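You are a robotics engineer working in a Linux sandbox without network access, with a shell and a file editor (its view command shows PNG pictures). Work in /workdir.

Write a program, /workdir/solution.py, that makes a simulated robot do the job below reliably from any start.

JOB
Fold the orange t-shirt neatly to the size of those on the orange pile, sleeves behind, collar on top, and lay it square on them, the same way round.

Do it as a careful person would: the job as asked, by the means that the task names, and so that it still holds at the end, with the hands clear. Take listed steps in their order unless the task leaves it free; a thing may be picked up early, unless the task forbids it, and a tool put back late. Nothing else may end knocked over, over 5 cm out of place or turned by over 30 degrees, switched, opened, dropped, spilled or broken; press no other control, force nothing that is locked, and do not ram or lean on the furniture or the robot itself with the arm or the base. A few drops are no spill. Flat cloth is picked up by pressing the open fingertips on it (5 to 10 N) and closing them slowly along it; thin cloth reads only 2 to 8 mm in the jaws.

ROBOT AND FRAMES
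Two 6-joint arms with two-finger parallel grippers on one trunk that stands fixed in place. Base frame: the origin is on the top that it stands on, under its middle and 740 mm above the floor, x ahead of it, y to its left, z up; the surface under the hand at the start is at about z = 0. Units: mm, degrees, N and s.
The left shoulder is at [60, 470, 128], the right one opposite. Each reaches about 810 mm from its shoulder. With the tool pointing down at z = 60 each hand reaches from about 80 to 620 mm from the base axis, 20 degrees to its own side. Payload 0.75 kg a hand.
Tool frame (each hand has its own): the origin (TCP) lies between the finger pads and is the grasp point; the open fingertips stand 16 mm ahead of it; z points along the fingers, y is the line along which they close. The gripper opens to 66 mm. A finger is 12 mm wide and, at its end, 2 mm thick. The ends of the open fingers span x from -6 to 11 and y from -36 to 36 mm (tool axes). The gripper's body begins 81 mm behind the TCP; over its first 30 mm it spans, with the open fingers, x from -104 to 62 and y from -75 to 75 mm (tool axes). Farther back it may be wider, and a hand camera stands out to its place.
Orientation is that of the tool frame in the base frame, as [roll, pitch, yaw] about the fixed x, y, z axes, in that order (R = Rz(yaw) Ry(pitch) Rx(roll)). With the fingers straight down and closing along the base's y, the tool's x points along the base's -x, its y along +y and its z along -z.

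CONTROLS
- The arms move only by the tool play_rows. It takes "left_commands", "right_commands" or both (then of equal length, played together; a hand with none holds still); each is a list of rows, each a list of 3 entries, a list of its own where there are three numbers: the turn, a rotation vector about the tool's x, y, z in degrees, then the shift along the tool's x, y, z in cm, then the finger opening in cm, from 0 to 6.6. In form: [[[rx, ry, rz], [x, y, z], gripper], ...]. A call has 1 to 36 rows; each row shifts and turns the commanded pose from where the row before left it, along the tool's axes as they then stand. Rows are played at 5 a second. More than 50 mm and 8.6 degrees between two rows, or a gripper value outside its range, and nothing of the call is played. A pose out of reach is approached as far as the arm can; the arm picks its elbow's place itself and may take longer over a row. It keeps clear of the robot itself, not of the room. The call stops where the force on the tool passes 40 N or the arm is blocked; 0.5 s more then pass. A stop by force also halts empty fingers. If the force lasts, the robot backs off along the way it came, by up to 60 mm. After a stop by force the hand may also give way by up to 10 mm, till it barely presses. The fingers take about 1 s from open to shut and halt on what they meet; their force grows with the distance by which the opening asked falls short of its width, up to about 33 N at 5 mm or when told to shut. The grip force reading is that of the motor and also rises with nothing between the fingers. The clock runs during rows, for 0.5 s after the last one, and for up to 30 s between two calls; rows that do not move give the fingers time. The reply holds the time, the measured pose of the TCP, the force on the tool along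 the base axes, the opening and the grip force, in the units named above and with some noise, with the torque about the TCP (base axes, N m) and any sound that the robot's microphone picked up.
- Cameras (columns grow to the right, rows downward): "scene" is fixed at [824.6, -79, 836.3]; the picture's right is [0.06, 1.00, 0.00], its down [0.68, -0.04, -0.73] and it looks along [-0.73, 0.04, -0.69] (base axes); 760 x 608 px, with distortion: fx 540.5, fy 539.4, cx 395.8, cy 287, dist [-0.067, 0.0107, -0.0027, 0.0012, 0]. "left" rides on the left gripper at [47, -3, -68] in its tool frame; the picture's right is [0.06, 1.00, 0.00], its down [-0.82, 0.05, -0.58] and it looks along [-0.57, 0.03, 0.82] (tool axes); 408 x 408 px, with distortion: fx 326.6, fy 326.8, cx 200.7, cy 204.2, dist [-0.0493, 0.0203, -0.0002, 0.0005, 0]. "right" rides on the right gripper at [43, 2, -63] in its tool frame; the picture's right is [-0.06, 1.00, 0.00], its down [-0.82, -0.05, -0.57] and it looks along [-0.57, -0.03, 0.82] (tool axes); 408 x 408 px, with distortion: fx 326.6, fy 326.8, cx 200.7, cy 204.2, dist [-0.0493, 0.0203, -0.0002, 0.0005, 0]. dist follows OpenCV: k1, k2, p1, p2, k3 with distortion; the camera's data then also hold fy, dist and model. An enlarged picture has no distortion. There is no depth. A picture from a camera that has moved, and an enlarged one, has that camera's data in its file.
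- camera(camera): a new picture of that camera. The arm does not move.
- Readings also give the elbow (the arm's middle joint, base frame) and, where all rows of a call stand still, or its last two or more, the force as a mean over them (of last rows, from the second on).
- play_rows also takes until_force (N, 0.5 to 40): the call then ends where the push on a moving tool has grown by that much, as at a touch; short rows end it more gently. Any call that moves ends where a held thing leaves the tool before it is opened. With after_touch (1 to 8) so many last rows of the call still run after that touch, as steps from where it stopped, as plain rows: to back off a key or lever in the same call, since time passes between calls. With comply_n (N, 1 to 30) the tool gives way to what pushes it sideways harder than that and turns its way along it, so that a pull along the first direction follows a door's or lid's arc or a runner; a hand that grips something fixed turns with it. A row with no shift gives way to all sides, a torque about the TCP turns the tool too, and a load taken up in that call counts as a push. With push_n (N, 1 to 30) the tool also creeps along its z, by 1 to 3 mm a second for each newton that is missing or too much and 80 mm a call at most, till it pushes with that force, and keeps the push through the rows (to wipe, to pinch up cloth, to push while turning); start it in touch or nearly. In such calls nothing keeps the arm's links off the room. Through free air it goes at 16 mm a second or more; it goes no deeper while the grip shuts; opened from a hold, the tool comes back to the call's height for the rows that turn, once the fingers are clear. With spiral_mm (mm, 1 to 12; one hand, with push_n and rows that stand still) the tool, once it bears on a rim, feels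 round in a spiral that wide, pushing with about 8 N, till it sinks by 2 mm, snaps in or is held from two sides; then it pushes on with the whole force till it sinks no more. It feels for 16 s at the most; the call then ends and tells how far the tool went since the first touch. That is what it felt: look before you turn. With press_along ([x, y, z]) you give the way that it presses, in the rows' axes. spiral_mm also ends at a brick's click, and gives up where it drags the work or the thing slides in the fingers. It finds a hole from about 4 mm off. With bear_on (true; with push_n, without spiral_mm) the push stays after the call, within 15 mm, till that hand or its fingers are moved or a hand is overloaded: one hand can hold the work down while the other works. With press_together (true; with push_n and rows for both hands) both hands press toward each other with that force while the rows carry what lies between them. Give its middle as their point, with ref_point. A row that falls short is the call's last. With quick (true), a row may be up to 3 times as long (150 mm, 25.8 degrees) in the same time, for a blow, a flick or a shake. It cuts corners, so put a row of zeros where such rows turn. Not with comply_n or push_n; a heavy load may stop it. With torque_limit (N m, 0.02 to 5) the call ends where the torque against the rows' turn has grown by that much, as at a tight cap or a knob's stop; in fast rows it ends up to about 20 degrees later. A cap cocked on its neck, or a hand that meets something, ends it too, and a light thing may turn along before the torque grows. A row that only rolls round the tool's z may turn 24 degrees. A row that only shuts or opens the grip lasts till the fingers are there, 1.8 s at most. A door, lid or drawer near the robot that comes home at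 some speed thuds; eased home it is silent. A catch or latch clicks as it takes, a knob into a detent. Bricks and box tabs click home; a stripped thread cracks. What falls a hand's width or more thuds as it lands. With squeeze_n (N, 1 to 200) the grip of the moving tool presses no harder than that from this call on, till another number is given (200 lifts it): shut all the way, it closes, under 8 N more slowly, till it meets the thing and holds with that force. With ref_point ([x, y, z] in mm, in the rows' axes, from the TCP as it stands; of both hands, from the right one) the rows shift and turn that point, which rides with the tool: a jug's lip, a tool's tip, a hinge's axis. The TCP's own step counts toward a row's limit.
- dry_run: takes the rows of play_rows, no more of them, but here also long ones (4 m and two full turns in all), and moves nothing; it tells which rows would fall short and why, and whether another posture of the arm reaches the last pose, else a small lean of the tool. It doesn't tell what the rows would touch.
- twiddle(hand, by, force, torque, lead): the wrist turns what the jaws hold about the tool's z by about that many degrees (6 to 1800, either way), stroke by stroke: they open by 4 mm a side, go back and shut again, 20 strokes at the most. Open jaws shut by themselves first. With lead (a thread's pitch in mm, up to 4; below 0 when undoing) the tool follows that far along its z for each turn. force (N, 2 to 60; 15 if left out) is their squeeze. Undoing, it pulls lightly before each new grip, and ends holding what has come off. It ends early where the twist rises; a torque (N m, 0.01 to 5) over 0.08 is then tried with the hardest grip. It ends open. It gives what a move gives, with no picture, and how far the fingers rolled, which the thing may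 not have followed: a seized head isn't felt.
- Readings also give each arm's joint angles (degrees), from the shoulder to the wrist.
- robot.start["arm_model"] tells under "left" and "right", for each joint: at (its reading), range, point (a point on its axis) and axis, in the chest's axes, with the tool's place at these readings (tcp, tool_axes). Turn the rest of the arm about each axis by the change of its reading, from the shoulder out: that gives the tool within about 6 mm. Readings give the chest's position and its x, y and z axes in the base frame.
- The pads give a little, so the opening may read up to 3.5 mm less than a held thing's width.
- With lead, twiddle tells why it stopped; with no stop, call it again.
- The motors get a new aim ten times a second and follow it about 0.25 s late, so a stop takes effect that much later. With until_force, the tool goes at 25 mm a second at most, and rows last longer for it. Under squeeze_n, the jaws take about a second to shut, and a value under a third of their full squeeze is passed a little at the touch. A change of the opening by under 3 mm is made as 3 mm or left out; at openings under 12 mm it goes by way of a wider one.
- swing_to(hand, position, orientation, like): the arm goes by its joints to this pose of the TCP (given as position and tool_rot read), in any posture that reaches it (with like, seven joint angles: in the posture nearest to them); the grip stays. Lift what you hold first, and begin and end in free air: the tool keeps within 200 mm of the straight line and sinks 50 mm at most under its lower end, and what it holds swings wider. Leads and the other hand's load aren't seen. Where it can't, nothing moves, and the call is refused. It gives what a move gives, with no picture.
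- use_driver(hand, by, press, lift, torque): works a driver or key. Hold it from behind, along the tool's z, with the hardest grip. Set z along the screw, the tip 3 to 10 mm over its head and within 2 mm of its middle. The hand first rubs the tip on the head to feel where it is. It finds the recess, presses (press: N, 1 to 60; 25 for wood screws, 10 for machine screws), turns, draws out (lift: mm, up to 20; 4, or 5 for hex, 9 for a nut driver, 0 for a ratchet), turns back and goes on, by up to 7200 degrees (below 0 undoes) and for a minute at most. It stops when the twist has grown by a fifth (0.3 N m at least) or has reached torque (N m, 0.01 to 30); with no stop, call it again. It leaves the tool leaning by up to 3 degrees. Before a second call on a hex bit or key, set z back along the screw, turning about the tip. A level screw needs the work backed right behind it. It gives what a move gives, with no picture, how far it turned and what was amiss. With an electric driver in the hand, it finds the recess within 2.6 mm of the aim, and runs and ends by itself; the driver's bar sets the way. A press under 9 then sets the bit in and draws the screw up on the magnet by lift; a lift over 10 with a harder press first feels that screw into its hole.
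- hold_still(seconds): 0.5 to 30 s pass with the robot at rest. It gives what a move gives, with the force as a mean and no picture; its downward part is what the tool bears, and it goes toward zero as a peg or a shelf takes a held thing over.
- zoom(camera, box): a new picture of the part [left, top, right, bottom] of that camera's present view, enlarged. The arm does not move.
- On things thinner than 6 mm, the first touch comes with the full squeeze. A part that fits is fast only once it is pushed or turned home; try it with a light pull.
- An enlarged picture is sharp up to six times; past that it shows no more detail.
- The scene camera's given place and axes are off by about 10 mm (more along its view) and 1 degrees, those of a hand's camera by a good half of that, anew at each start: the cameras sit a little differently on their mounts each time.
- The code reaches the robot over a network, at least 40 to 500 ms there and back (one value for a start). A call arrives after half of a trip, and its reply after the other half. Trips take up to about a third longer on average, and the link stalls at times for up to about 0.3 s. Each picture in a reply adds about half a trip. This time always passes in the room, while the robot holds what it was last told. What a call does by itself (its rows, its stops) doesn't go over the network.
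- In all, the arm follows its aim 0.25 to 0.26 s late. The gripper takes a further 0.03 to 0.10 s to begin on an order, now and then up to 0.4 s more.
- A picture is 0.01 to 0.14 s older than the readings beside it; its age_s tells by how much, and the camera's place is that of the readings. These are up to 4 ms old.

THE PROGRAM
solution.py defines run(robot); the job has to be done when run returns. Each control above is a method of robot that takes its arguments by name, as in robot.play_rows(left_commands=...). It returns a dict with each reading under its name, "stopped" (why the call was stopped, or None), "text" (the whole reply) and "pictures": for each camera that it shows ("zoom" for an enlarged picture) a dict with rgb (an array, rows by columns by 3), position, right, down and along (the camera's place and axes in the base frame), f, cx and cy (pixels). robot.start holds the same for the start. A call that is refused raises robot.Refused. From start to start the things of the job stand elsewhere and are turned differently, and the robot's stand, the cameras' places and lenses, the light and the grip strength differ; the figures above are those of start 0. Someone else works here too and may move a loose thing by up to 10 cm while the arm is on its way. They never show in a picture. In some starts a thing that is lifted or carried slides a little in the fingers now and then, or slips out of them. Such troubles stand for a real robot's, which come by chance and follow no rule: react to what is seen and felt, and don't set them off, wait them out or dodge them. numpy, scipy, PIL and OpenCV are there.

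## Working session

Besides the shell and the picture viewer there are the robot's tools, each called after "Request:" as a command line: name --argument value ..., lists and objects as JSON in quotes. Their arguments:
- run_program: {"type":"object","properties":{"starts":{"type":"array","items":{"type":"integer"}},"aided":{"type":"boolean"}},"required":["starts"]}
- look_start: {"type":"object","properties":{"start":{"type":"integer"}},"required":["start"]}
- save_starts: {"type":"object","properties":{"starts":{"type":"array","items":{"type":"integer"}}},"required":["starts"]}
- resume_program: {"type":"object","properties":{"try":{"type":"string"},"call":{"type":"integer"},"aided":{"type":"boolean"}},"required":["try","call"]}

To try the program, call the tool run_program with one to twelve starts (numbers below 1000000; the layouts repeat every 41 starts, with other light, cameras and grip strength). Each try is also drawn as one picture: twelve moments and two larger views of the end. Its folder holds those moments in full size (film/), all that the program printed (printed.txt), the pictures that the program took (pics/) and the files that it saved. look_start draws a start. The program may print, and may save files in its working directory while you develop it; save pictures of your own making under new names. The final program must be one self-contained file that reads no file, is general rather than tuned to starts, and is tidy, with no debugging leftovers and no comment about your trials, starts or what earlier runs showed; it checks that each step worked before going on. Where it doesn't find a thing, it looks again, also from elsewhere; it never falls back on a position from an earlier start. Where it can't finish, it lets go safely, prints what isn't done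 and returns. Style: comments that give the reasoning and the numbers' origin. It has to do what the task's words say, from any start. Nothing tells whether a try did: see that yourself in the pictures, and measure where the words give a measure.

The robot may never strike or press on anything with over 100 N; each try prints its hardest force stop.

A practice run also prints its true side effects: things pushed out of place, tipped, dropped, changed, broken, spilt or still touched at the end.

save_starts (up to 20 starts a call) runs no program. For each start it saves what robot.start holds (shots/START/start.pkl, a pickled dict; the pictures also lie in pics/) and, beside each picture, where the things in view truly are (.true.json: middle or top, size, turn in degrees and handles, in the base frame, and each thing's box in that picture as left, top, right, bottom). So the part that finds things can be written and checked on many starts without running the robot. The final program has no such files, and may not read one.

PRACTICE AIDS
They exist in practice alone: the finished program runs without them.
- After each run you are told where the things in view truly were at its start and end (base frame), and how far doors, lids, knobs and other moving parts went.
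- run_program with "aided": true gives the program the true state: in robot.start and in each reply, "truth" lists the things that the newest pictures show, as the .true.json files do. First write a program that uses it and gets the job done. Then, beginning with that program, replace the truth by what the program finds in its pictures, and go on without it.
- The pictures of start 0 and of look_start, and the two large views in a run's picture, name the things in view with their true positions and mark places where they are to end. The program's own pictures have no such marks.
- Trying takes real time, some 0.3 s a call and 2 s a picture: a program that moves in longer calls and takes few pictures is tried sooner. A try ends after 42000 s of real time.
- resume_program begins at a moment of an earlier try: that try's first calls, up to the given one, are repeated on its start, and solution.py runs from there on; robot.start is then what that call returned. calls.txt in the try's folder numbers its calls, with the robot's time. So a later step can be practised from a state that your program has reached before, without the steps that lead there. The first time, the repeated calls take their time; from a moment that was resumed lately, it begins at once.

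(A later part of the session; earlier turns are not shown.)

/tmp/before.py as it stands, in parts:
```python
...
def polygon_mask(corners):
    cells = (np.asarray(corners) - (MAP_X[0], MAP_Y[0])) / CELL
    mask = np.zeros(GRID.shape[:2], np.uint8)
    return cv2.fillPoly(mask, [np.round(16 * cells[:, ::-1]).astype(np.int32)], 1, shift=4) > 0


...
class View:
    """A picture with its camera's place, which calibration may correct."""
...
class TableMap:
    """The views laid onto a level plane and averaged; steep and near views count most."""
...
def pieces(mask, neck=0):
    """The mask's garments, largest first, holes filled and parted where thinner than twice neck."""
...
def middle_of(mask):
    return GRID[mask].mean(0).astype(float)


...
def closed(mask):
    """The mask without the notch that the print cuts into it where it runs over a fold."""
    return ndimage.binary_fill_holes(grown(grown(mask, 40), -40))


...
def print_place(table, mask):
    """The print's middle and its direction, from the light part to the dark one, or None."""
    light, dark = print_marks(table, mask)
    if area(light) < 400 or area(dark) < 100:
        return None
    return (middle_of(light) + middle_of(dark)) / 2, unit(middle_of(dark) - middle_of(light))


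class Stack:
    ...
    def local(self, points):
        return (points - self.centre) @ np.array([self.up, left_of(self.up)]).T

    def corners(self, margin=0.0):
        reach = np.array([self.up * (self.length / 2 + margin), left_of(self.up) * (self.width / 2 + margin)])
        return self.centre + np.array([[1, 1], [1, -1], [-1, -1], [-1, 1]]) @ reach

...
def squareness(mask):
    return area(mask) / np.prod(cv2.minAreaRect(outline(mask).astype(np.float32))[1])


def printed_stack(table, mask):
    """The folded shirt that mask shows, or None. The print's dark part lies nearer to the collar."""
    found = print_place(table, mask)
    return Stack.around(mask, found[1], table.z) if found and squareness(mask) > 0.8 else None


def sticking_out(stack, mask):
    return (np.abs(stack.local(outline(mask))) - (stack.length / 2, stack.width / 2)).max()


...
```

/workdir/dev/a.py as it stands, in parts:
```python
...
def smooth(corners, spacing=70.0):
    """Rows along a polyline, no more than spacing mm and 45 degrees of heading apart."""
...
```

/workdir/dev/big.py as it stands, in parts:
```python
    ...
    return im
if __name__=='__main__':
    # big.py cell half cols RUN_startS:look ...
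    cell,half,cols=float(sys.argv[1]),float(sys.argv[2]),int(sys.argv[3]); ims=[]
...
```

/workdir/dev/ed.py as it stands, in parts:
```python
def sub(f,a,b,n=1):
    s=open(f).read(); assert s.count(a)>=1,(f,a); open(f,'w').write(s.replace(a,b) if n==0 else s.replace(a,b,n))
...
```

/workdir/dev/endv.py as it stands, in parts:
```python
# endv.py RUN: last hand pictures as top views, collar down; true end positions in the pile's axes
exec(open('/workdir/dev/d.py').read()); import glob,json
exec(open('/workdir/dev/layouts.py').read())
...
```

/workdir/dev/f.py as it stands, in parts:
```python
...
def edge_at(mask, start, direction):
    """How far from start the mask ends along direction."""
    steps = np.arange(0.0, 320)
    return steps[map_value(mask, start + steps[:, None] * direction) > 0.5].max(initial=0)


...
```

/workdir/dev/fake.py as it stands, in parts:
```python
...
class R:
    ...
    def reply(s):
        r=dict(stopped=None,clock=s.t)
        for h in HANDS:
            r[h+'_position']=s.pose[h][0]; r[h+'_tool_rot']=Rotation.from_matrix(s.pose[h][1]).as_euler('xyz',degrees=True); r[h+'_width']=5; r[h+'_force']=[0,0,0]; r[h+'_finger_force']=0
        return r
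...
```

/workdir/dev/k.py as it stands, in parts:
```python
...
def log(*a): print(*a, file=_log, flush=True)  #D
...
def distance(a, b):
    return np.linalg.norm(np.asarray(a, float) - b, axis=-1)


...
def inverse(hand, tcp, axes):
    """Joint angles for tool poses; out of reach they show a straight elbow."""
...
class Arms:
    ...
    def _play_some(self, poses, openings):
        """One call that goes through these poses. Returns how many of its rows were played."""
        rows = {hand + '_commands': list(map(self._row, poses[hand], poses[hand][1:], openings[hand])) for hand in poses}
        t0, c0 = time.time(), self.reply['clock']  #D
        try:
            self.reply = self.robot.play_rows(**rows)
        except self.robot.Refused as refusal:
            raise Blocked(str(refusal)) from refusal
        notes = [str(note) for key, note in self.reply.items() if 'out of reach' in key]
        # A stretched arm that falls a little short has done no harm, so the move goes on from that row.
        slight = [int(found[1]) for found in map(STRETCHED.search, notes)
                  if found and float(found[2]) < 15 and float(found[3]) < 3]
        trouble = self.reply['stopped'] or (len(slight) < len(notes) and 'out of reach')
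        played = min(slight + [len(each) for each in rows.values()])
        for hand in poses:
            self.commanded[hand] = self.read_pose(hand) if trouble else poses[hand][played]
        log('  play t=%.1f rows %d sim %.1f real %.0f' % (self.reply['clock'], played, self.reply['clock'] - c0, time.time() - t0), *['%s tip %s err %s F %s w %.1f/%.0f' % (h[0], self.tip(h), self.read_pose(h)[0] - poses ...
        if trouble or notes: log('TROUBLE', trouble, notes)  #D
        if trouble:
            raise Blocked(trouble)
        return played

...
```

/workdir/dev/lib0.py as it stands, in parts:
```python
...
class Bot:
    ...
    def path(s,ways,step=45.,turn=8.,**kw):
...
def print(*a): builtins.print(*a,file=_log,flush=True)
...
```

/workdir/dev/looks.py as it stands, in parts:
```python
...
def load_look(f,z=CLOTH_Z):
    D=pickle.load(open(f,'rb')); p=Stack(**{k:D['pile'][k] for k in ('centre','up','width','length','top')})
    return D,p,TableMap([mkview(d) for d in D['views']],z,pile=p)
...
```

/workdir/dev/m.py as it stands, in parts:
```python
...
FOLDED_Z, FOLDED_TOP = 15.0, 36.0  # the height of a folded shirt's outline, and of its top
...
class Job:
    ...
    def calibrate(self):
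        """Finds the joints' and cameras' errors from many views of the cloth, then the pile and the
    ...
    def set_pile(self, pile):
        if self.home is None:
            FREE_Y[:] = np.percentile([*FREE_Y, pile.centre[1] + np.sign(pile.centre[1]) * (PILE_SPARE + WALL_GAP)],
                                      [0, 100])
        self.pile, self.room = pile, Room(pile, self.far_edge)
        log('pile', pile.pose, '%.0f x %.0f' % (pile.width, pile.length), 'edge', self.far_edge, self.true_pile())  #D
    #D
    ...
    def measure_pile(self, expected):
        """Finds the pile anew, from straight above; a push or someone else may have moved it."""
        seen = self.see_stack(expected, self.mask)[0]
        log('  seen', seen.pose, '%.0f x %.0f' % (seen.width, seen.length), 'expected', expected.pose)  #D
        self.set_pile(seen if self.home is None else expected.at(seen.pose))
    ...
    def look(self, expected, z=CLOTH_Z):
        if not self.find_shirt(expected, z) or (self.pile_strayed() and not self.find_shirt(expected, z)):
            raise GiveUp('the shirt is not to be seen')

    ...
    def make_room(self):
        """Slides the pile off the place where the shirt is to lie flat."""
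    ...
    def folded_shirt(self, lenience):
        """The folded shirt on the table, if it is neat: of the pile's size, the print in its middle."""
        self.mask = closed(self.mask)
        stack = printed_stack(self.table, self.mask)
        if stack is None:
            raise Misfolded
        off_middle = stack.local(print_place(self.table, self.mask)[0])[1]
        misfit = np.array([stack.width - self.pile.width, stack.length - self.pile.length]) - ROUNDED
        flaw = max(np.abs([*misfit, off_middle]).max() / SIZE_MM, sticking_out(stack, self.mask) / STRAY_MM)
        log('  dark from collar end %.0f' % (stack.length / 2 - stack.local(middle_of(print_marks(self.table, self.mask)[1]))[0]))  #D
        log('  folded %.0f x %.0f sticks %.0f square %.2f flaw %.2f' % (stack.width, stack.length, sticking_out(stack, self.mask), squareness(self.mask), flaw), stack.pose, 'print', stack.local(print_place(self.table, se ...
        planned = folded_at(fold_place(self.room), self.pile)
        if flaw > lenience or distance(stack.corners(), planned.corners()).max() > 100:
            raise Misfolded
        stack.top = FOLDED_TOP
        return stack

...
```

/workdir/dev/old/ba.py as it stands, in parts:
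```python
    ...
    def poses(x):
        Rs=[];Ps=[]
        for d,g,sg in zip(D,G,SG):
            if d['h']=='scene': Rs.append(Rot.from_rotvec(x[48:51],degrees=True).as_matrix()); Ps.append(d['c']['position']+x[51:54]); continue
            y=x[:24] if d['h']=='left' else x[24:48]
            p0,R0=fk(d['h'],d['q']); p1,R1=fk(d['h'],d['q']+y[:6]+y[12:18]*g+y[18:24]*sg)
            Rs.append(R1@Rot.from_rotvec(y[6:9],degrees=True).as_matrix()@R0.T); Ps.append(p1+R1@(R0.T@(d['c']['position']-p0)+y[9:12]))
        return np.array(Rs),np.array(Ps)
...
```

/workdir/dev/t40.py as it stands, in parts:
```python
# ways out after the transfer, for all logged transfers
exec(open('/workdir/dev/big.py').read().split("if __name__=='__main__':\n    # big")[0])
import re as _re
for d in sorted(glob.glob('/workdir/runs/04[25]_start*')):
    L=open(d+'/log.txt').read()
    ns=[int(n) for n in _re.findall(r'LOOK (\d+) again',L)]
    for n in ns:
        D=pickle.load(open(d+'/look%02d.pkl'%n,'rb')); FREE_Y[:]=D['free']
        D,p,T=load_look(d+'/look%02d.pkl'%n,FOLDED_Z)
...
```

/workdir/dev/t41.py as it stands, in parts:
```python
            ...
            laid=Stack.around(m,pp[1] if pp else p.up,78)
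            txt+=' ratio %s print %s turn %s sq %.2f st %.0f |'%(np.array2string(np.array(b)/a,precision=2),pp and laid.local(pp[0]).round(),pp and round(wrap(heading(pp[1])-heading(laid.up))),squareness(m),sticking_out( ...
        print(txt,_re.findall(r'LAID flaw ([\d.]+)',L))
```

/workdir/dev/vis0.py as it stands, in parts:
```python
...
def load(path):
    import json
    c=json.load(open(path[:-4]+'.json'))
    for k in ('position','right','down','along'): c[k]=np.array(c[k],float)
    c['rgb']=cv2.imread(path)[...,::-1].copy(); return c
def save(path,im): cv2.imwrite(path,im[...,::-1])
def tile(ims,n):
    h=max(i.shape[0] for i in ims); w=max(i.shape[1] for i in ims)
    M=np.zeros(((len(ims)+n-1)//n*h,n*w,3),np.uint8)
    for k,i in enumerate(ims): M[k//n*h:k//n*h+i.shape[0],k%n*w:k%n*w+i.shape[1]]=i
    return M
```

View /tmp/a.png

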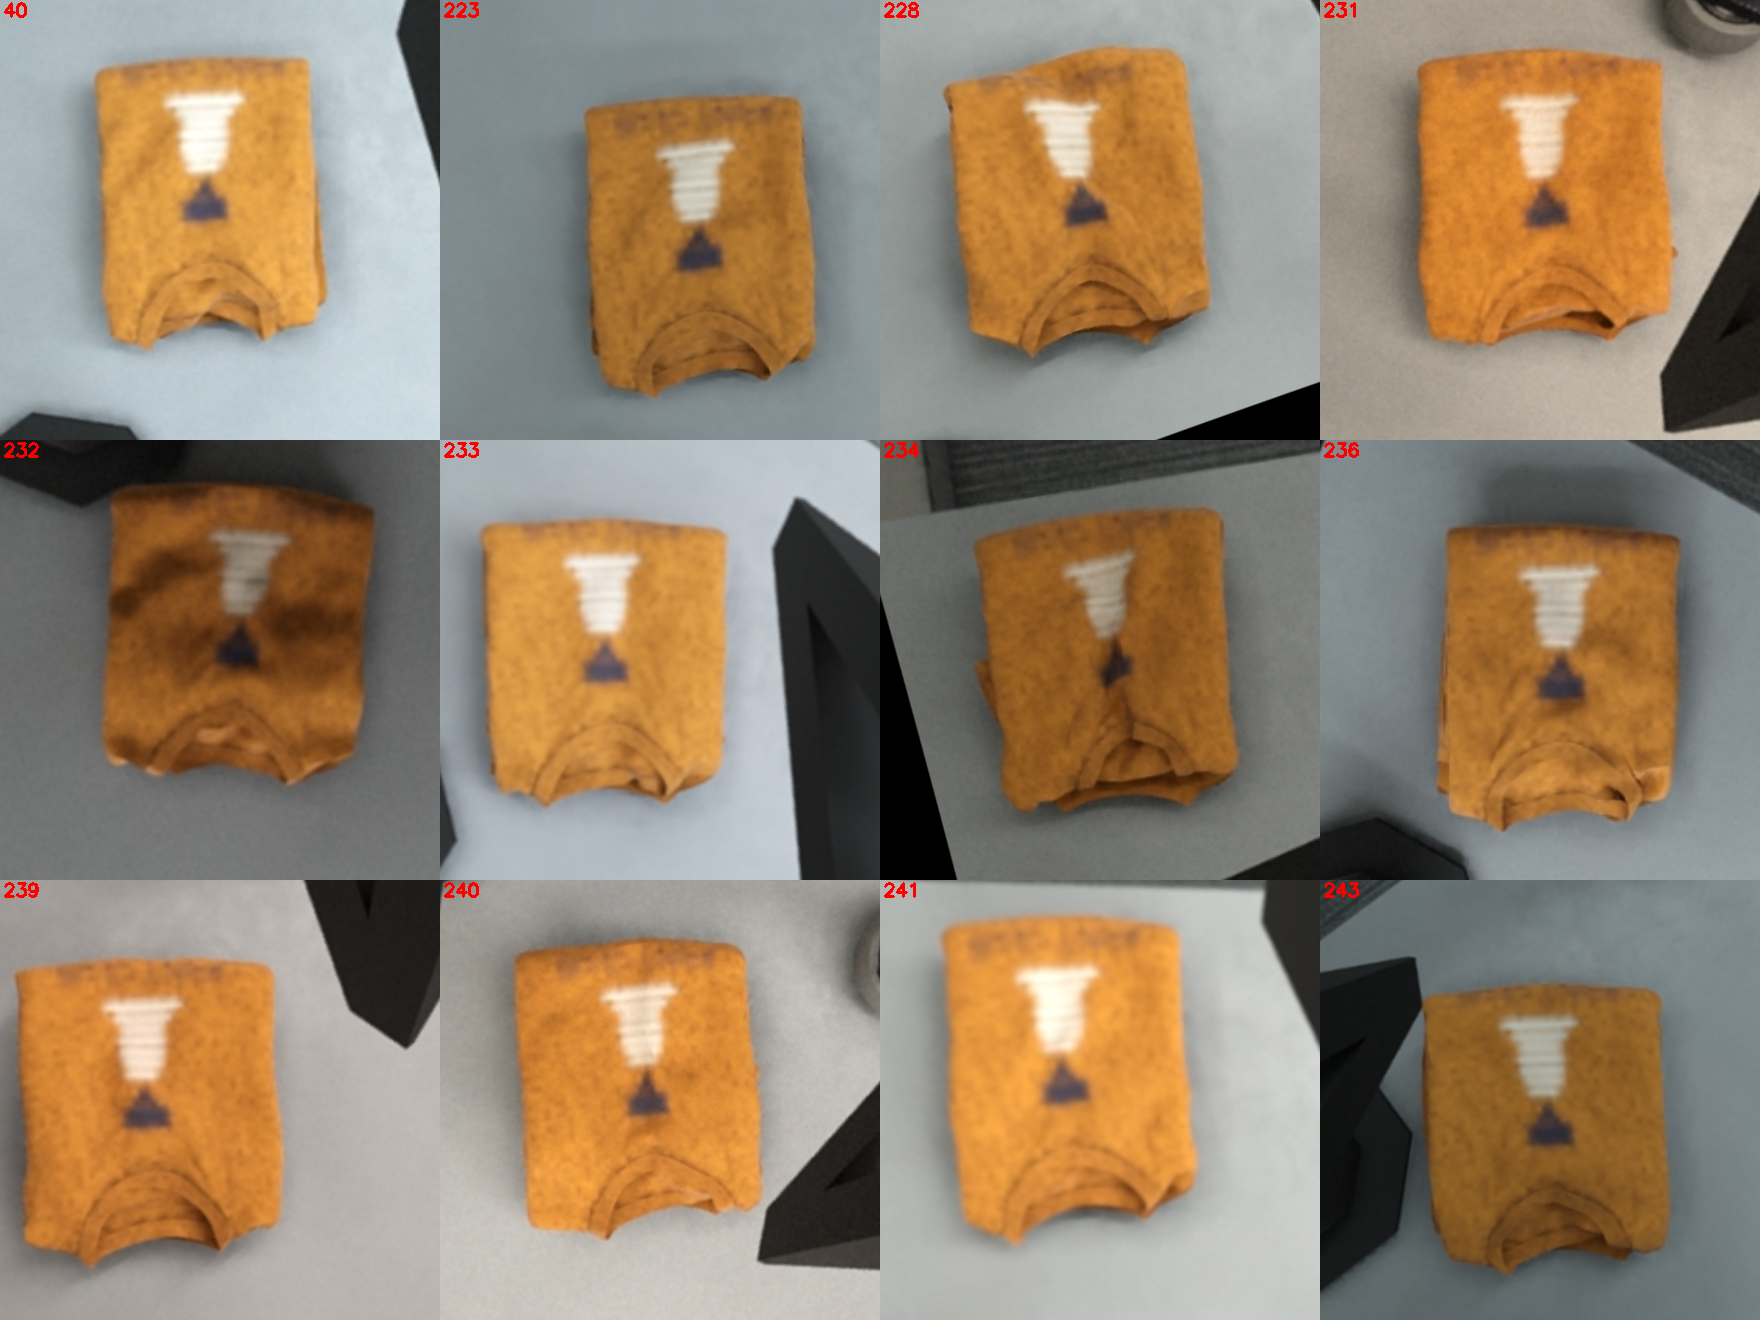

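```bash
cd /workdir/dev; cat > raw.py <<'EOF'
# raw.py RUN_startS first last [cols] : raw hand pictures by call number
import sys,glob,cv2,numpy as np
sys.path.insert(0,'/workdir/dev')
from vis0 import tile,save
fs=sorted(glob.glob(f'/workdir/runs/{sys.argv[1]}/pics/*t.png'),key=lambda f:int(f.split('/')[-1].split('_')[0])); ims=[]
for f in fs:
    n=int(f.split('/')[-1].split('_')[0])
    if int(sys.argv[2])<=n<=int(sys.argv[3]):
        im=cv2.imread(f)[...,::-1].copy(); im=np.clip(im*float(sys.argv[5] if len(sys.argv)>5 else 1),0,255).astype(np.uint8); cv2.putText(im,f.split('/')[-1][:-4],(3,16),0,.6,(255,0,0),2); ims.append(im)
save('/tmp/a.png',tile(ims,int(sys.argv[4])))
EOF
ls ../runs/046_start234/pics | grep png | tr '\n' ' '; python raw.py 046_start234 195 350 4 1.4; for s in 239 240 243; do echo; echo $s; grep -v "play_rows$\|camera$" ../runs/046_start$s/calls.txt | cut -c1-250; done; echo; grep -v "play_rows$\|camera$" ../runs/046_start{40,223,228,231,232,233,234,236,241}/calls.txt | cut -c1-250
```

```text
000_left.png 000_right.png 000_scene.png 004_scene.png 007_left.png 011_right.png 014_left.png 018_left.png 022_left.png 026_right.png 030_right.png 033_right.png 038_left.png 042_left.png 045_left.png 049_left.png 053_left.png 056_left.png 062_left.png 066_left.png 070_left.png 075_right.png 079_right.png 083_right.png 086_right.png 090_right.png 093_right.png 097_right.png 100_right.png 104_right.png 112_right.png 116_right.png 121_left.png 124_left.png 140_right.png 155_right.png 169_right.png 184_right.png 187_left.png 190_right.png 207_right.png 210_right.png 213_right.png 216_right.png 232_right.png 235_left.png 238_right.png 253_right.png 257_right.png 260_left.png 274_left.png 278_right.png 292_right.png 295_right.png 299_left.png 303_left.png 306_left.png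 321_left.png 325_right.png 328_right.png 362_left.png 365_left.png 380_left.png 383_left.png 386_left.png 390_left.png 393_left.png 
239

240

243
```

View /tmp/a.png

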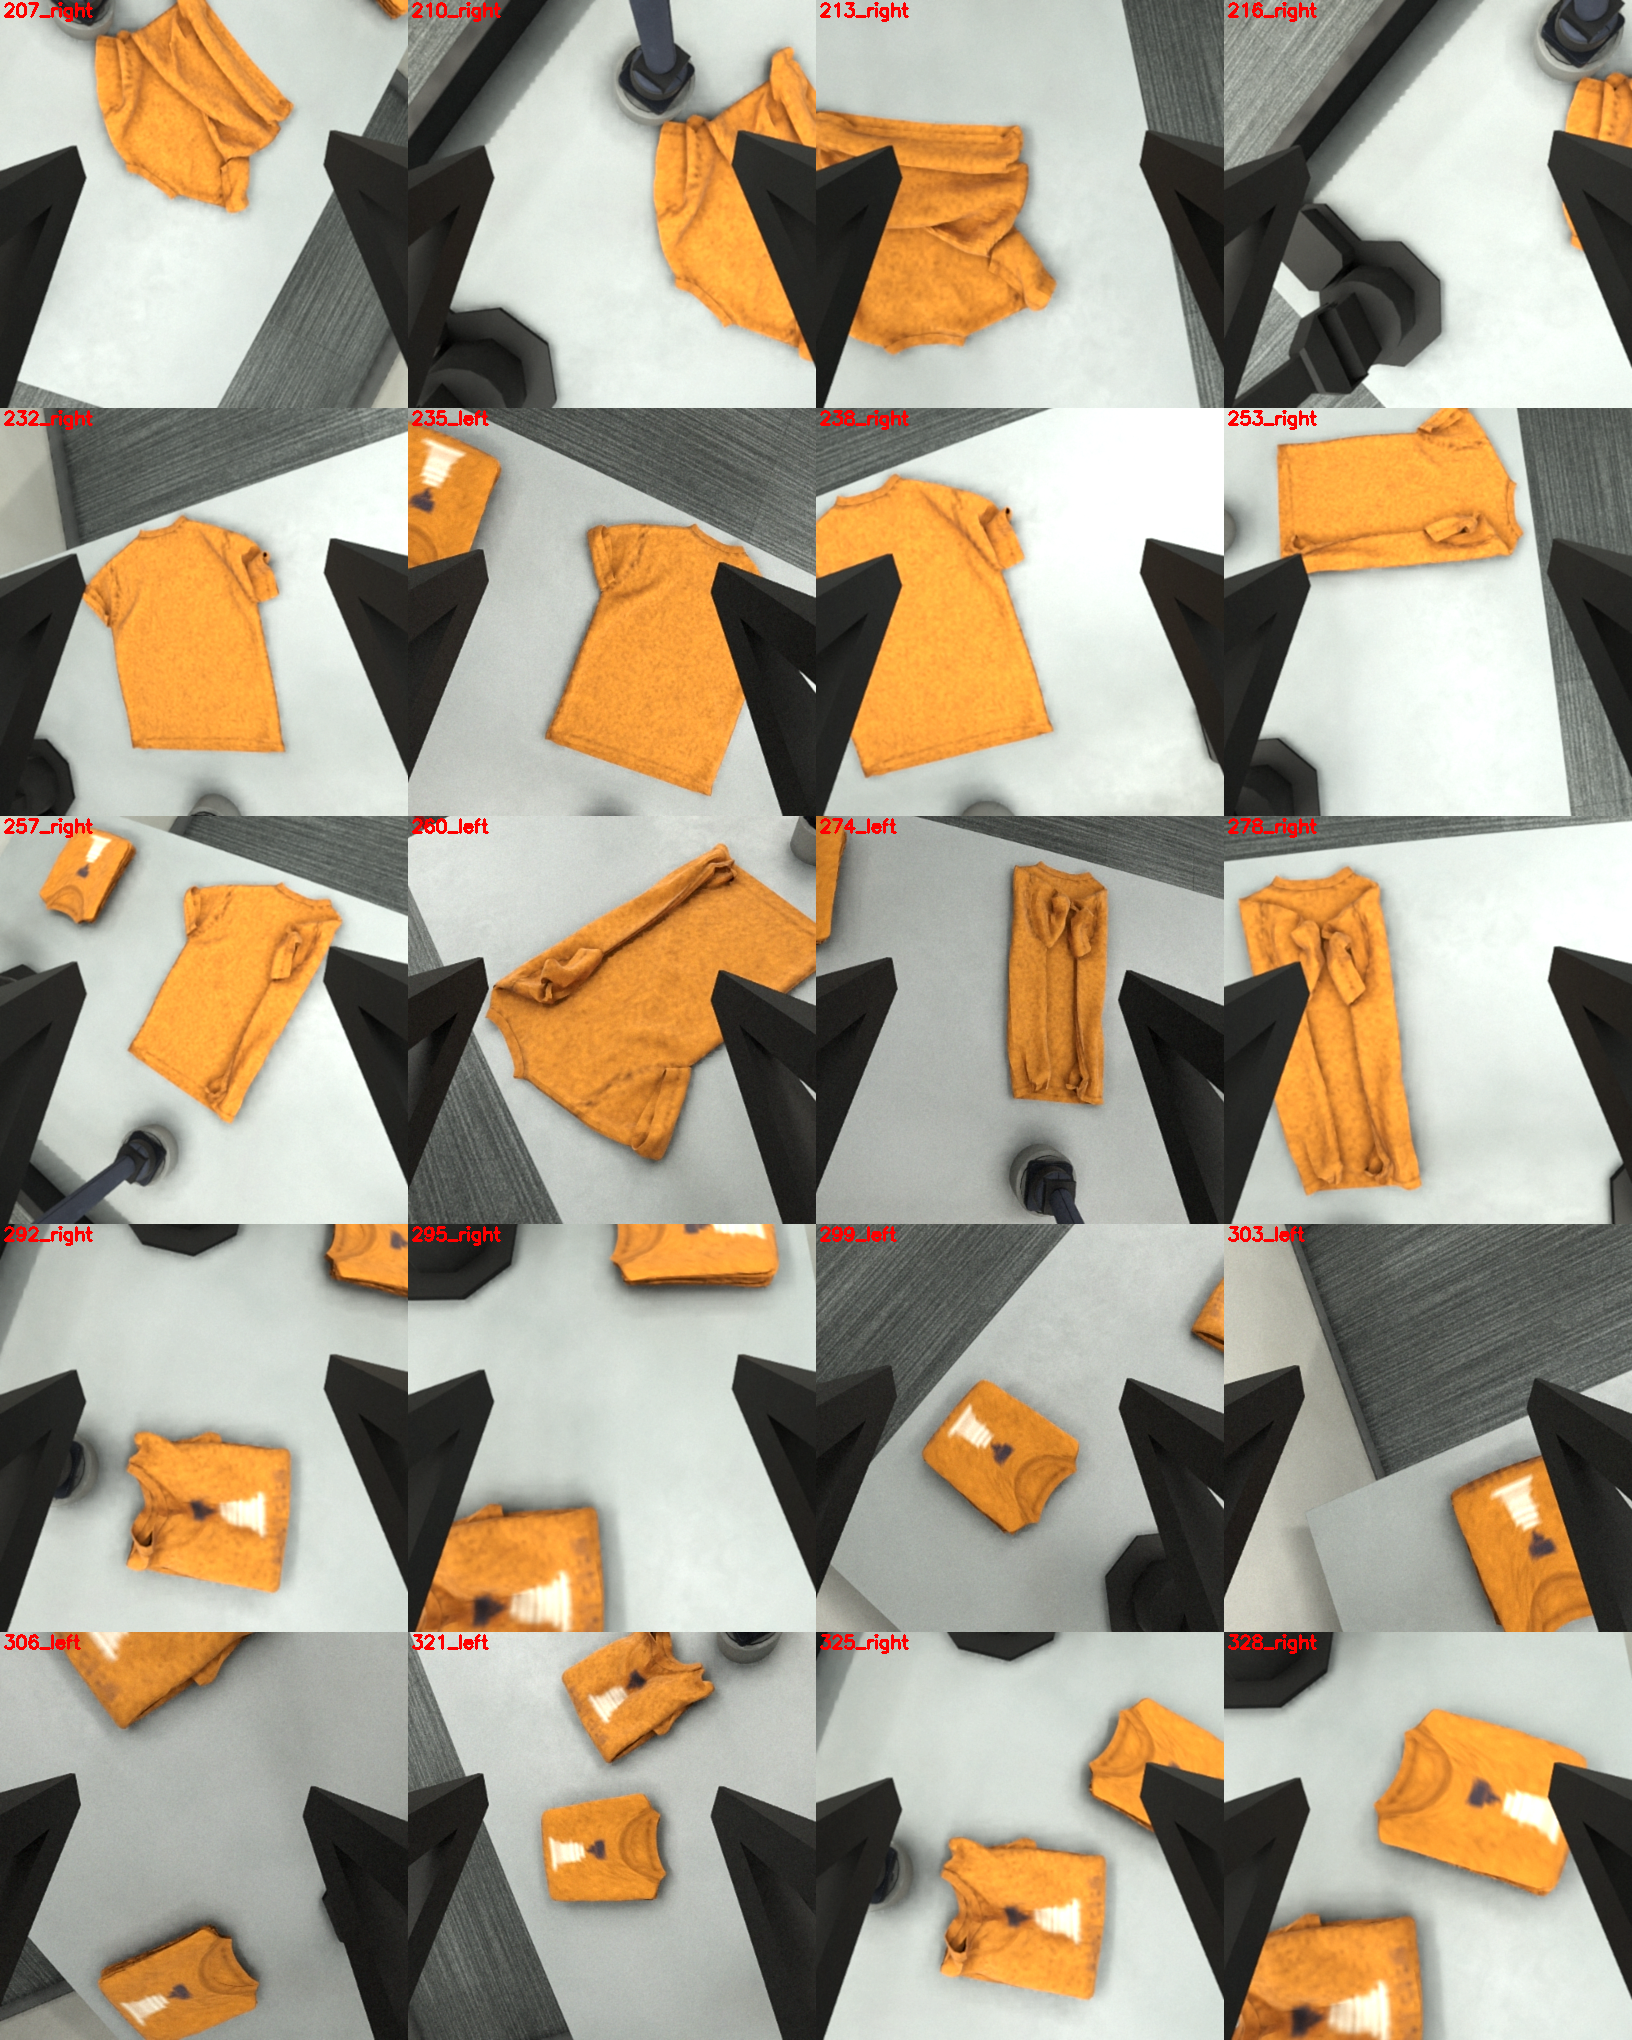

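```bash
cd /workdir/dev; cat > t43.py <<'EOF'
# neckline of folded shirts on the table
exec(open('/workdir/dev/big.py').read().split("if __name__=='__main__':\n    # big")[0])
import re as _re, json
def report(name,T,m0):
    m=closed(m0); st=printed_stack(T,m)
    if st is None: return print(name,'none')
    pm=print_place(T,m)[0]
    n=[st.local(pm)[0]+edge_at(k,pm,st.up) for k in (m0,m)]
    print(name,'%.0f x %.0f'%(st.width,st.length),'neck from fold',np.round(np.array(n)+st.length/2),'notch',np.round(st.length/2-np.array(n)),'sq %.2f st %.0f'%(squareness(m),sticking_out(st,m)))
for d in sorted(glob.glob('/workdir/runs/04[0-5]_start*')+glob.glob('/workdir/runs/03[89]_start*')):
    if not os.path.exists(d+'/log.txt'): continue
    for n in [int(n) for n in _re.findall(r'LOOK (\d+) again',open(d+'/log.txt').read())]:
        D,p,T=load_look(d+'/look%02d.pkl'%n,FOLDED_Z)
        report(d[-12:]+':%d'%n,T,pieces(T.orange&~polygon_mask(p.corners(14)))[0])
for k in ('292_right','325_right','299_left'):
    f='/workdir/runs/046_start234/pics/'+k; d=json.load(open(f+'.json')); d['rgb']=cv2.imread(f+'.png')[...,::-1].copy()
    v=View(d,'x',{}); v.unhidden=lambda:np.ones((408,408),np.uint8)
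    T=TableMap([v],FOLDED_Z if k[:3]!='299' else 32.); report('234 '+k,T,min(pieces(T.orange),key=lambda m:distance(middle_of(m),[200,0])))
EOF
OMP_NUM_THREADS=1 python t43.py
```

```text
/039_start42:31 187 x 223 neck from fold [209. 209.] notch [14. 14.] sq 0.92 st 2
/039_start44:14 192 x 222 neck from fold [214. 214.] notch [8. 8.] sq 0.93 st 5
/039_start45:19 181 x 215 neck from fold [199. 201.] notch [17. 15.] sq 0.91 st 3
/039_start46:16 198 x 224 neck from fold [216. 216.] notch [8. 8.] sq 0.91 st 4
/039_start48:24 195 x 219 neck from fold [210. 210.] notch [9. 9.] sq 0.93 st 2
/039_start49:20 200 x 218 neck from fold [209. 209.] notch [9. 9.] sq 0.89 st 5
/039_start55:50 191 x 232 neck from fold [207. 210.] notch [24. 21.] sq 0.87 st 3
042_start112:19 198 x 206 neck from fold [196. 196.] notch [9. 9.] sq 0.92 st 5
/042_start52:14 173 x 218 neck from fold [208. 208.] notch [9. 9.] sq 0.93 st 3
/042_start58:15 172 x 222 neck from fold [207. 209.] notch [16. 14.] sq 0.91 st 5
/042_start62:13 176 x 234 neck from fold [222. 222.] notch [12. 12.] sq 0.89 st 5
/042_start66:19 181 x 229 neck from fold [213. 213.] notch [17. 17.] sq 0.88 st 10
/042_start74:18 167 x 213 neck from fold [204. 206.] notch [10.  8.] sq 0.94 st 4
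/042_start78:15 177 x 221 neck from fold [199. 207.] notch [22. 14.] sq 0.91 st 2
/042_start82:30 178 x 220 neck from fold [213. 213.] notch [7. 7.] sq 0.90 st 6
/042_start84:14 183 x 222 neck from fold [214. 214.] notch [8. 8.] sq 0.88 st 12
/042_start88:17 180 x 220 neck from fold [206. 208.] notch [14. 12.] sq 0.88 st 11
/042_start90:27 196 x 221 neck from fold [211. 213.] notch [10.  8.] sq 0.90 st 9
045_start125:14 178 x 222 neck from fold [209. 213.] notch [13.  9.] sq 0.94 st 3
045_start145:41 191 x 206 neck from fold [193. 193.] notch [13. 13.] sq 0.88 st 8
045_start153:22 192 x 209 neck from fold [196. 196.] notch [14. 14.] sq 0.84 st 11
045_start186:16 186 x 214 neck from fold [203. 203.] notch [11. 11.] sq 0.92 st 4
/045_start51:14 179 x 219 neck from fold [211. 211.] notch [8. 8.] sq 0.94 st 2
/045_start53:18 175 x 226 neck from fold [215. 216.] notch [11. 10.] sq 0.92 st 6
/045_start60:19 180 x 220 neck from fold [204. 206.] notch [16. 14.] sq 0.91 st 5
/045_start61:21 169 x 227 neck from fold [209. 209.] notch [17. 17.] sq 0.92 st 4
/045_start73:24 172 x 214 neck from fold [200. 200.] notch [14. 14.] sq 0.92 st 6
/045_start80:23 180 x 224 neck from fold [212. 212.] notch [11. 11.] sq 0.88 st 11
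/045_start85:15 171 x 228 neck from fold [215. 215.] notch [14. 14.] sq 0.93 st 2
/045_start96:66 188 x 226 neck from fold [216. 216.] notch [10. 10.] sq 0.89 st 8
234 292_right 180 x 222 neck from fold [194. 198.] notch [28. 24.] sq 0.87 st 11
234 325_right 181 x 222 neck from fold [192. 198.] notch [30. 24.] sq 0.86 st 12
234 299_left 179 x 220 neck from fold [209. 209.] notch [11. 11.] sq 0.92 st 3
```

```bash
cd /workdir/dev; python - <<'EOF'
import glob,re
for f in sorted(glob.glob('/workdir/runs/0[34]*/log.txt')):
    L=open(f).read().split('\n')
    for i,l in enumerate(L):
        if l.startswith('TROUBLE') and 'force on the tool' in l:
            k=max(j for j in range(i) if L[j].startswith(('CARRY','PUSH')) or j==0)
            print(f[14:-8],re.search(r'(\w+) hand.*at (\d+) N',l).groups(),L[k][:40],'|',L[k-1][:70] if L[k].startswith('PUSH') else '')
            for j in (i-2,i-1): print('      ',L[j][:190])
EOF
```

```text
031_start0 ('right', '40') PUSH ['right'] 4.3 s |   push to [ 231.2 -121.6   47.6] total 6.4
         play t=663.7 rows 4 sim 1.5 real 10 r tip [ 396.4 -246.1   24.6] err [ 23.9 -14.6  20.9] F [ 9.9 -8.  23.7] w 65.9/0
         play t=665.0 rows 4 sim 1.3 real 10 r tip [ 381.7 -223.4   24.5] err [ 55.3 -47.6  27.1] F [-3.1  0.   0.4] w 66.0/0
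031_start12 ('right', '51') PUSH ['right'] 138.3 s |   push to [ 336.9 -361.6  -49.4] total 13.1
         play t=159.2 rows 10 sim 2.8 real 5 r tip [ 253.7 -231.1   25.3] err [-10.2  21.4  13.5] F [-12.5   9.9  25.9] w 65.9/0
         play t=160.6 rows 2 sim 1.4 real 2 r tip [ 259.8 -235.1   25.6] err [-24.4  33.8  20.2] F [ 2.1 -2.7  2.5] w 65.7/0
031_start12 ('left', '47') PUSH ['left'] 0.0 s |   push to [329.  -54.7 -43.3] total 5.1
         play t=1019.3 rows 4 sim 1.6 real 1 l tip [177.7 210.1  27.1] err [ 3.  -0.5  5.2] F [ 0.2 -1.   3.9] w 65.9/0
         play t=1020.6 rows 4 sim 1.3 real 4 l tip [178.1 209.   25.2] err [ 6.8 -3.  33.3] F [0.5 2.7 4.4] w 65.9/0
031_start12 ('left', '49') PUSH ['left'] 0.0 s |   push to [314.3 -76.1 -45.6] total 5.1
         play t=1047.0 rows 4 sim 1.6 real 2 l tip [215.5 208.7  26.2] err [ 2.7 -3.4  4.1] F [1.7 2.3 8.8] w 65.9/0
         play t=1048.3 rows 4 sim 1.3 real 9 l tip [215.5 208.2  26.3] err [ 6.5 -8.6 33.4] F [-0.6  1.9  3.3] w 65.9/0
031_start17 ('left', '40') PUSH ['left'] 0.0 s |   push to [261.6 185.6 179.3] total 5.0
         play t=959.4 rows 4 sim 2.0 real 23 l tip [324.1 417.4  32.9] err [ 3.4 -7.  10.2] F [ 2.5 -0.4 19.2] w 66.0/0
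         play t=961.5 rows 4 sim 2.1 real 34 l tip [335.7 422.2   6.9] err [18.4 -9.7 18.9] F [2.2 0.8 3.1] w 66.0/0
031_start17 ('left', '40') PUSH ['left'] 0.0 s |   push to [280.7 180.8 187.4] total 4.8
         play t=988.1 rows 4 sim 1.6 real 10 l tip [322.5 422.7  30.3] err [ 5.7 -2.2  8. ] F [ 3.3  0.1 12.4] w 66.0/0
         play t=990.2 rows 4 sim 2.1 real 37 l tip [321.6 423.9   9. ] err [10.3 -3.  19.6] F [-1.4  1.5  7.2] w 65.8/0
031_start17 ('left', '48') PUSH ['left'] 0.0 s |   push to [359.1 360.1 148.3] total 5.2
         play t=1056.1 rows 4 sim 1.7 real 1 l tip [247.  190.3  22.7] err [2.3 1.7 0.7] F [ 0.3 -0.2  4.5] w 66.0/0
         play t=1057.7 rows 3 sim 1.6 real 5 l tip [246.9 189.4  21.4] err [ 4.4  2.9 25.5] F [-2.4  1.7  4. ] w 65.5/0
031_start2 ('left', '50') PUSH ['left'] 0.1 s |   push to [415.6 181.3 151.3] total 5.9
         play t=600.2 rows 4 sim 1.4 real 1 l tip [147.  262.   26.3] err [ 0.8 -3.5  4.3] F [-1.2  0.3  2.9] w 66.0/0
         play t=602.1 rows 4 sim 1.9 real 1 l tip [147.2 264.3   3.8] err [ 2.4 -5.  11.2] F [-0.3 -1.5  2.5] w 66.0/0
031_start27 ('right', '40') PUSH ['right'] 0.1 s |   push to [ 300.6 -221.   100. ] total 12.6
         play t=306.1 rows 10 sim 3.1 real 5 r tip [ 198.3 -266.2   20.3] err [ 0.6 10.   6.7] F [-7.8  4.7 13.9] w 65.8/0
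         play t=307.5 rows 2 sim 1.4 real 2 r tip [ 209.6 -268.6   20.3] err [-9.7 15.3 12.9] F [ 1.5 -2.2 -0.5] w 66.0/0
031_start27 ('right', '41') PUSH ['right'] 0.1 s |   push to [ 450.  -355.7  187.1] total 10.8
         play t=365.8 rows 5 sim 1.9 real 3 r tip [ 254.2 -341.2   18. ] err [-0.8 16.8  7.9] F [-6.3  9.3 17. ] w 65.0/0
         play t=367.1 rows 5 sim 1.3 real 2 r tip [ 263.3 -348.4   17.8] err [-50.1  56.5  12.8] F [-0.9 -2.2  0.5] w 66.0/0
038_start14 ('left', '129') CARRY hem 0.74 {'left': (array([363.9,   | 
         play t=614.5 rows 36 sim 7.8 real 113 l tip [349.8 141.6 248.1] err [ 3.3 -0.9 -5.2] F [ 8.1 -8.6  3.8] w 3.0/28 r tip [ 350.3 -137.4  246.5] err [ 3.7  6.4 -7. ] F [7.4 8.7 4.2] w 2.7/28
         play t=617.2 rows 9 sim 2.7 real 42 l tip [128.3 136.3  32.2] err [17.1 -5.6 20.5] F [-1.8 -0.3 -1. ] w 3.0/28 r tip [ 128.  -143.6   23.7] err [17.7  0.  11.8] F [-0.2 -0.5 -4.3] w 2.7/28
045_start53 ('right', '48') PUSH ['right'] 0.0 s |   push to [ 308.  -199.9 -107.4] total 10.5 lean 16.0
         play t=220.9 rows 4 sim 1.4 real 2 r tip [ 257.9 -342.5    2.3] err [ 6.2 -4.2 -0.4] F [ 4.7 -0.9 -1.2] w 66.0/0
         play t=222.6 rows 4 sim 1.7 real 2 r tip [ 243.4 -312.5    2.8] err [ 10.2 -22.5   0.3] F [-3.5  0.1  1.2] w 66.0/0
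```

```bash
cd /workdir/dev; cat > e31.py <<'EOF'
from ed import *
sub('m.py','''        """The folded shirt on the table, if it is neat: of the pile's size, the print in its middle."""''',
'''        """The folded shirt on the table, if it is neat: of the pile's size, the print in its middle, the collar smooth."""''')
sub('m.py','''        off_middle = stack.local(print_place(self.table, self.mask)[0])[1]
''','''        chest = print_place(self.table, self.mask)[0]
        along, off_middle = stack.local(chest)
        # A smooth neckline dips about 11 mm below the collar's tips; a puckered one, twice that.
        dip = stack.length / 2 - along - edge_at(self.mask, chest, stack.up)
''')
sub('m.py','''np.abs([*misfit, off_middle]).max()''','''np.abs([*misfit, off_middle, dip]).max()''')
sub('m.py','''log('  dark from collar end %.0f' % (''','''log('  dip %.0f' % dip, 'dark from collar end %.0f' % (''')
sub('k.py','''        if trouble or notes: log('TROUBLE', trouble, notes)  #D
''','''        if trouble or notes: log('TROUBLE', trouble, notes)  #D
        if trouble: log('TEXT', self.reply['text'], {h: [(inverse(h, *p) + self.offset[h]) for p in poses[h]] for h in poses}, self.offset)  #D
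''')
EOF
PYTHONPATH=. python e31.py; cat > z.py <<'EOF'


def run(robot):
    job = Job(robot)
    job.look(job.calibrate())
    job.measure_pile(job.pile)
    global let_go
    plain = let_go
    def let_go(arms, hands, opening, outs=None):
        if outs is None:
            for camera in (*hands, 'scene'):
                robot.camera(camera=camera)
        plain(arms, hands, opening, outs)
    job.make_room()
EOF
./build.sh k.py v.py c.py y.py p.py s.py a.py g.py f.py u.py w.py m.py z.py
```

```text
2543 ../solution.py
```

Request:
run_program --starts '[239,240,243,53]' --aided true

```text
start 239: the program ran to its end; ended at 276 s after 160 calls; force stops 1, the hardest at 49 N; side effects: club pile was pushed out of place; picture: runs/047_start239/film.png
truly, at the start (base frame, mm): orange t-shirt middle [65.0, 241.0, 28.0], its own corners (two of the hem, then the upper outer ends) [[0.0, 250.0, 2.0], [40.0, 167.0, 2.0], [74.0, 145.0, 1.0], [10.0, 317.0, 1.0]], the middle of its top edge [166.0, 234.0, 2.0], 20% lying open; folded orange t-shirt middle [179.0, -252.0, 31.0], turned -110.0 degrees; folded orange t-shirt middle [174.0, -257.0, 10.0], turned -112.0 degrees
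truly, at the end (base frame, mm): orange t-shirt middle [65.0, 241.0, 28.0], its own corners (two of the hem, then the upper outer ends) [[0.0, 250.0, 2.0], [40.0, 167.0, 2.0], [74.0, 145.0, 1.0], [10.0, 317.0, 1.0]], the middle of its top edge [166.0, 234.0, 2.0], 20% lying open; folded orange t-shirt middle [468.0, -390.0, 31.0], turned 120.0 degrees; folded orange t-shirt middle [464.0, -385.0, 10.0], turned 117.0 degrees

start 240: the program ran to its end; ended at 294 s after 152 calls; force stops 1, the hardest at 48 N; side effects: club pile was pushed out of place; picture: runs/047_start240/film.png
truly, at the start (base frame, mm): orange t-shirt middle [101.0, 145.0, 28.0], its own corners (two of the hem, then the upper outer ends) [[36.0, 150.0, 2.0], [82.0, 70.0, 2.0], [117.0, 50.0, 1.0], [42.0, 217.0, 1.0]], the middle of its top edge [203.0, 145.0, 2.0], 20% lying open; folded orange t-shirt middle [207.0, -169.0, 31.0], turned -59.0 degrees; folded orange t-shirt middle [210.0, -180.0, 10.0], turned -61.0 degrees
truly, at the end (base frame, mm): orange t-shirt middle [101.0, 145.0, 28.0], its own corners (two of the hem, then the upper outer ends) [[36.0, 150.0, 2.0], [82.0, 70.0, 2.0], [117.0, 50.0, 1.0], [42.0, 217.0, 1.0]], the middle of its top edge [203.0, 145.0, 2.0], 20% lying open; folded orange t-shirt middle [382.0, -400.0, 31.0], turned 53.0 degrees; folded orange t-shirt middle [383.0, -403.0, 10.0], turned 50.0 degrees

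start 243: the program ran to its end; ended at 188 s after 119 calls; force stops 0; side effects: club pile was pushed out of place; picture: runs/047_start243/film.png
truly, at the start (base frame, mm): orange t-shirt middle [102.0, 139.0, 28.0], its own corners (two of the hem, then the upper outer ends) [[40.0, 159.0, 2.0], [65.0, 71.0, 2.0], [94.0, 42.0, 1.0], [62.0, 223.0, 1.0]], the middle of its top edge [201.0, 114.0, 2.0], 20% lying open; folded orange t-shirt middle [177.0, -272.0, 31.0], turned -119.0 degrees; folded orange t-shirt middle [170.0, -274.0, 10.0], turned -121.0 degrees
truly, at the end (base frame, mm): orange t-shirt middle [102.0, 139.0, 28.0], its own corners (two of the hem, then the upper outer ends) [[40.0, 159.0, 2.0], [65.0, 71.0, 2.0], [94.0, 42.0, 1.0], [62.0, 223.0, 1.0]], the middle of its top edge [201.0, 114.0, 2.0], 20% lying open; folded orange t-shirt middle [372.0, -388.0, 31.0], turned -120.0 degrees; folded orange t-shirt middle [367.0, -391.0, 10.0], turned -123.0 degrees

start 53: the program ran to its end; ended at 278 s after 157 calls; force stops 0; side effects: club pile was pushed out of place; picture: runs/047_start53/film.png
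truly, at the start (base frame, mm): orange t-shirt middle [110.0, 155.0, 28.0], its own corners (two of the hem, then the upper outer ends) [[46.0, 170.0, 2.0], [79.0, 84.0, 2.0], [110.0, 58.0, 1.0], [62.0, 235.0, 1.0]], the middle of its top edge [210.0, 139.0, 2.0], 21% lying open; folded orange t-shirt middle [191.0, -237.0, 31.0], turned -120.0 degrees; folded orange t-shirt middle [183.0, -239.0, 10.0], turned -123.0 degrees
truly, at the end (base frame, mm): orange t-shirt middle [110.0, 155.0, 28.0], its own corners (two of the hem, then the upper outer ends) [[46.0, 170.0, 2.0], [79.0, 84.0, 2.0], [110.0, 58.0, 1.0], [62.0, 235.0, 1.0]], the middle of its top edge [210.0, 139.0, 2.0], 21% lying open; folded orange t-shirt middle [473.0, -385.0, 31.0], turned 115.0 degrees; folded orange t-shirt middle [466.0, -383.0, 10.0], turned 113.0 degrees
```

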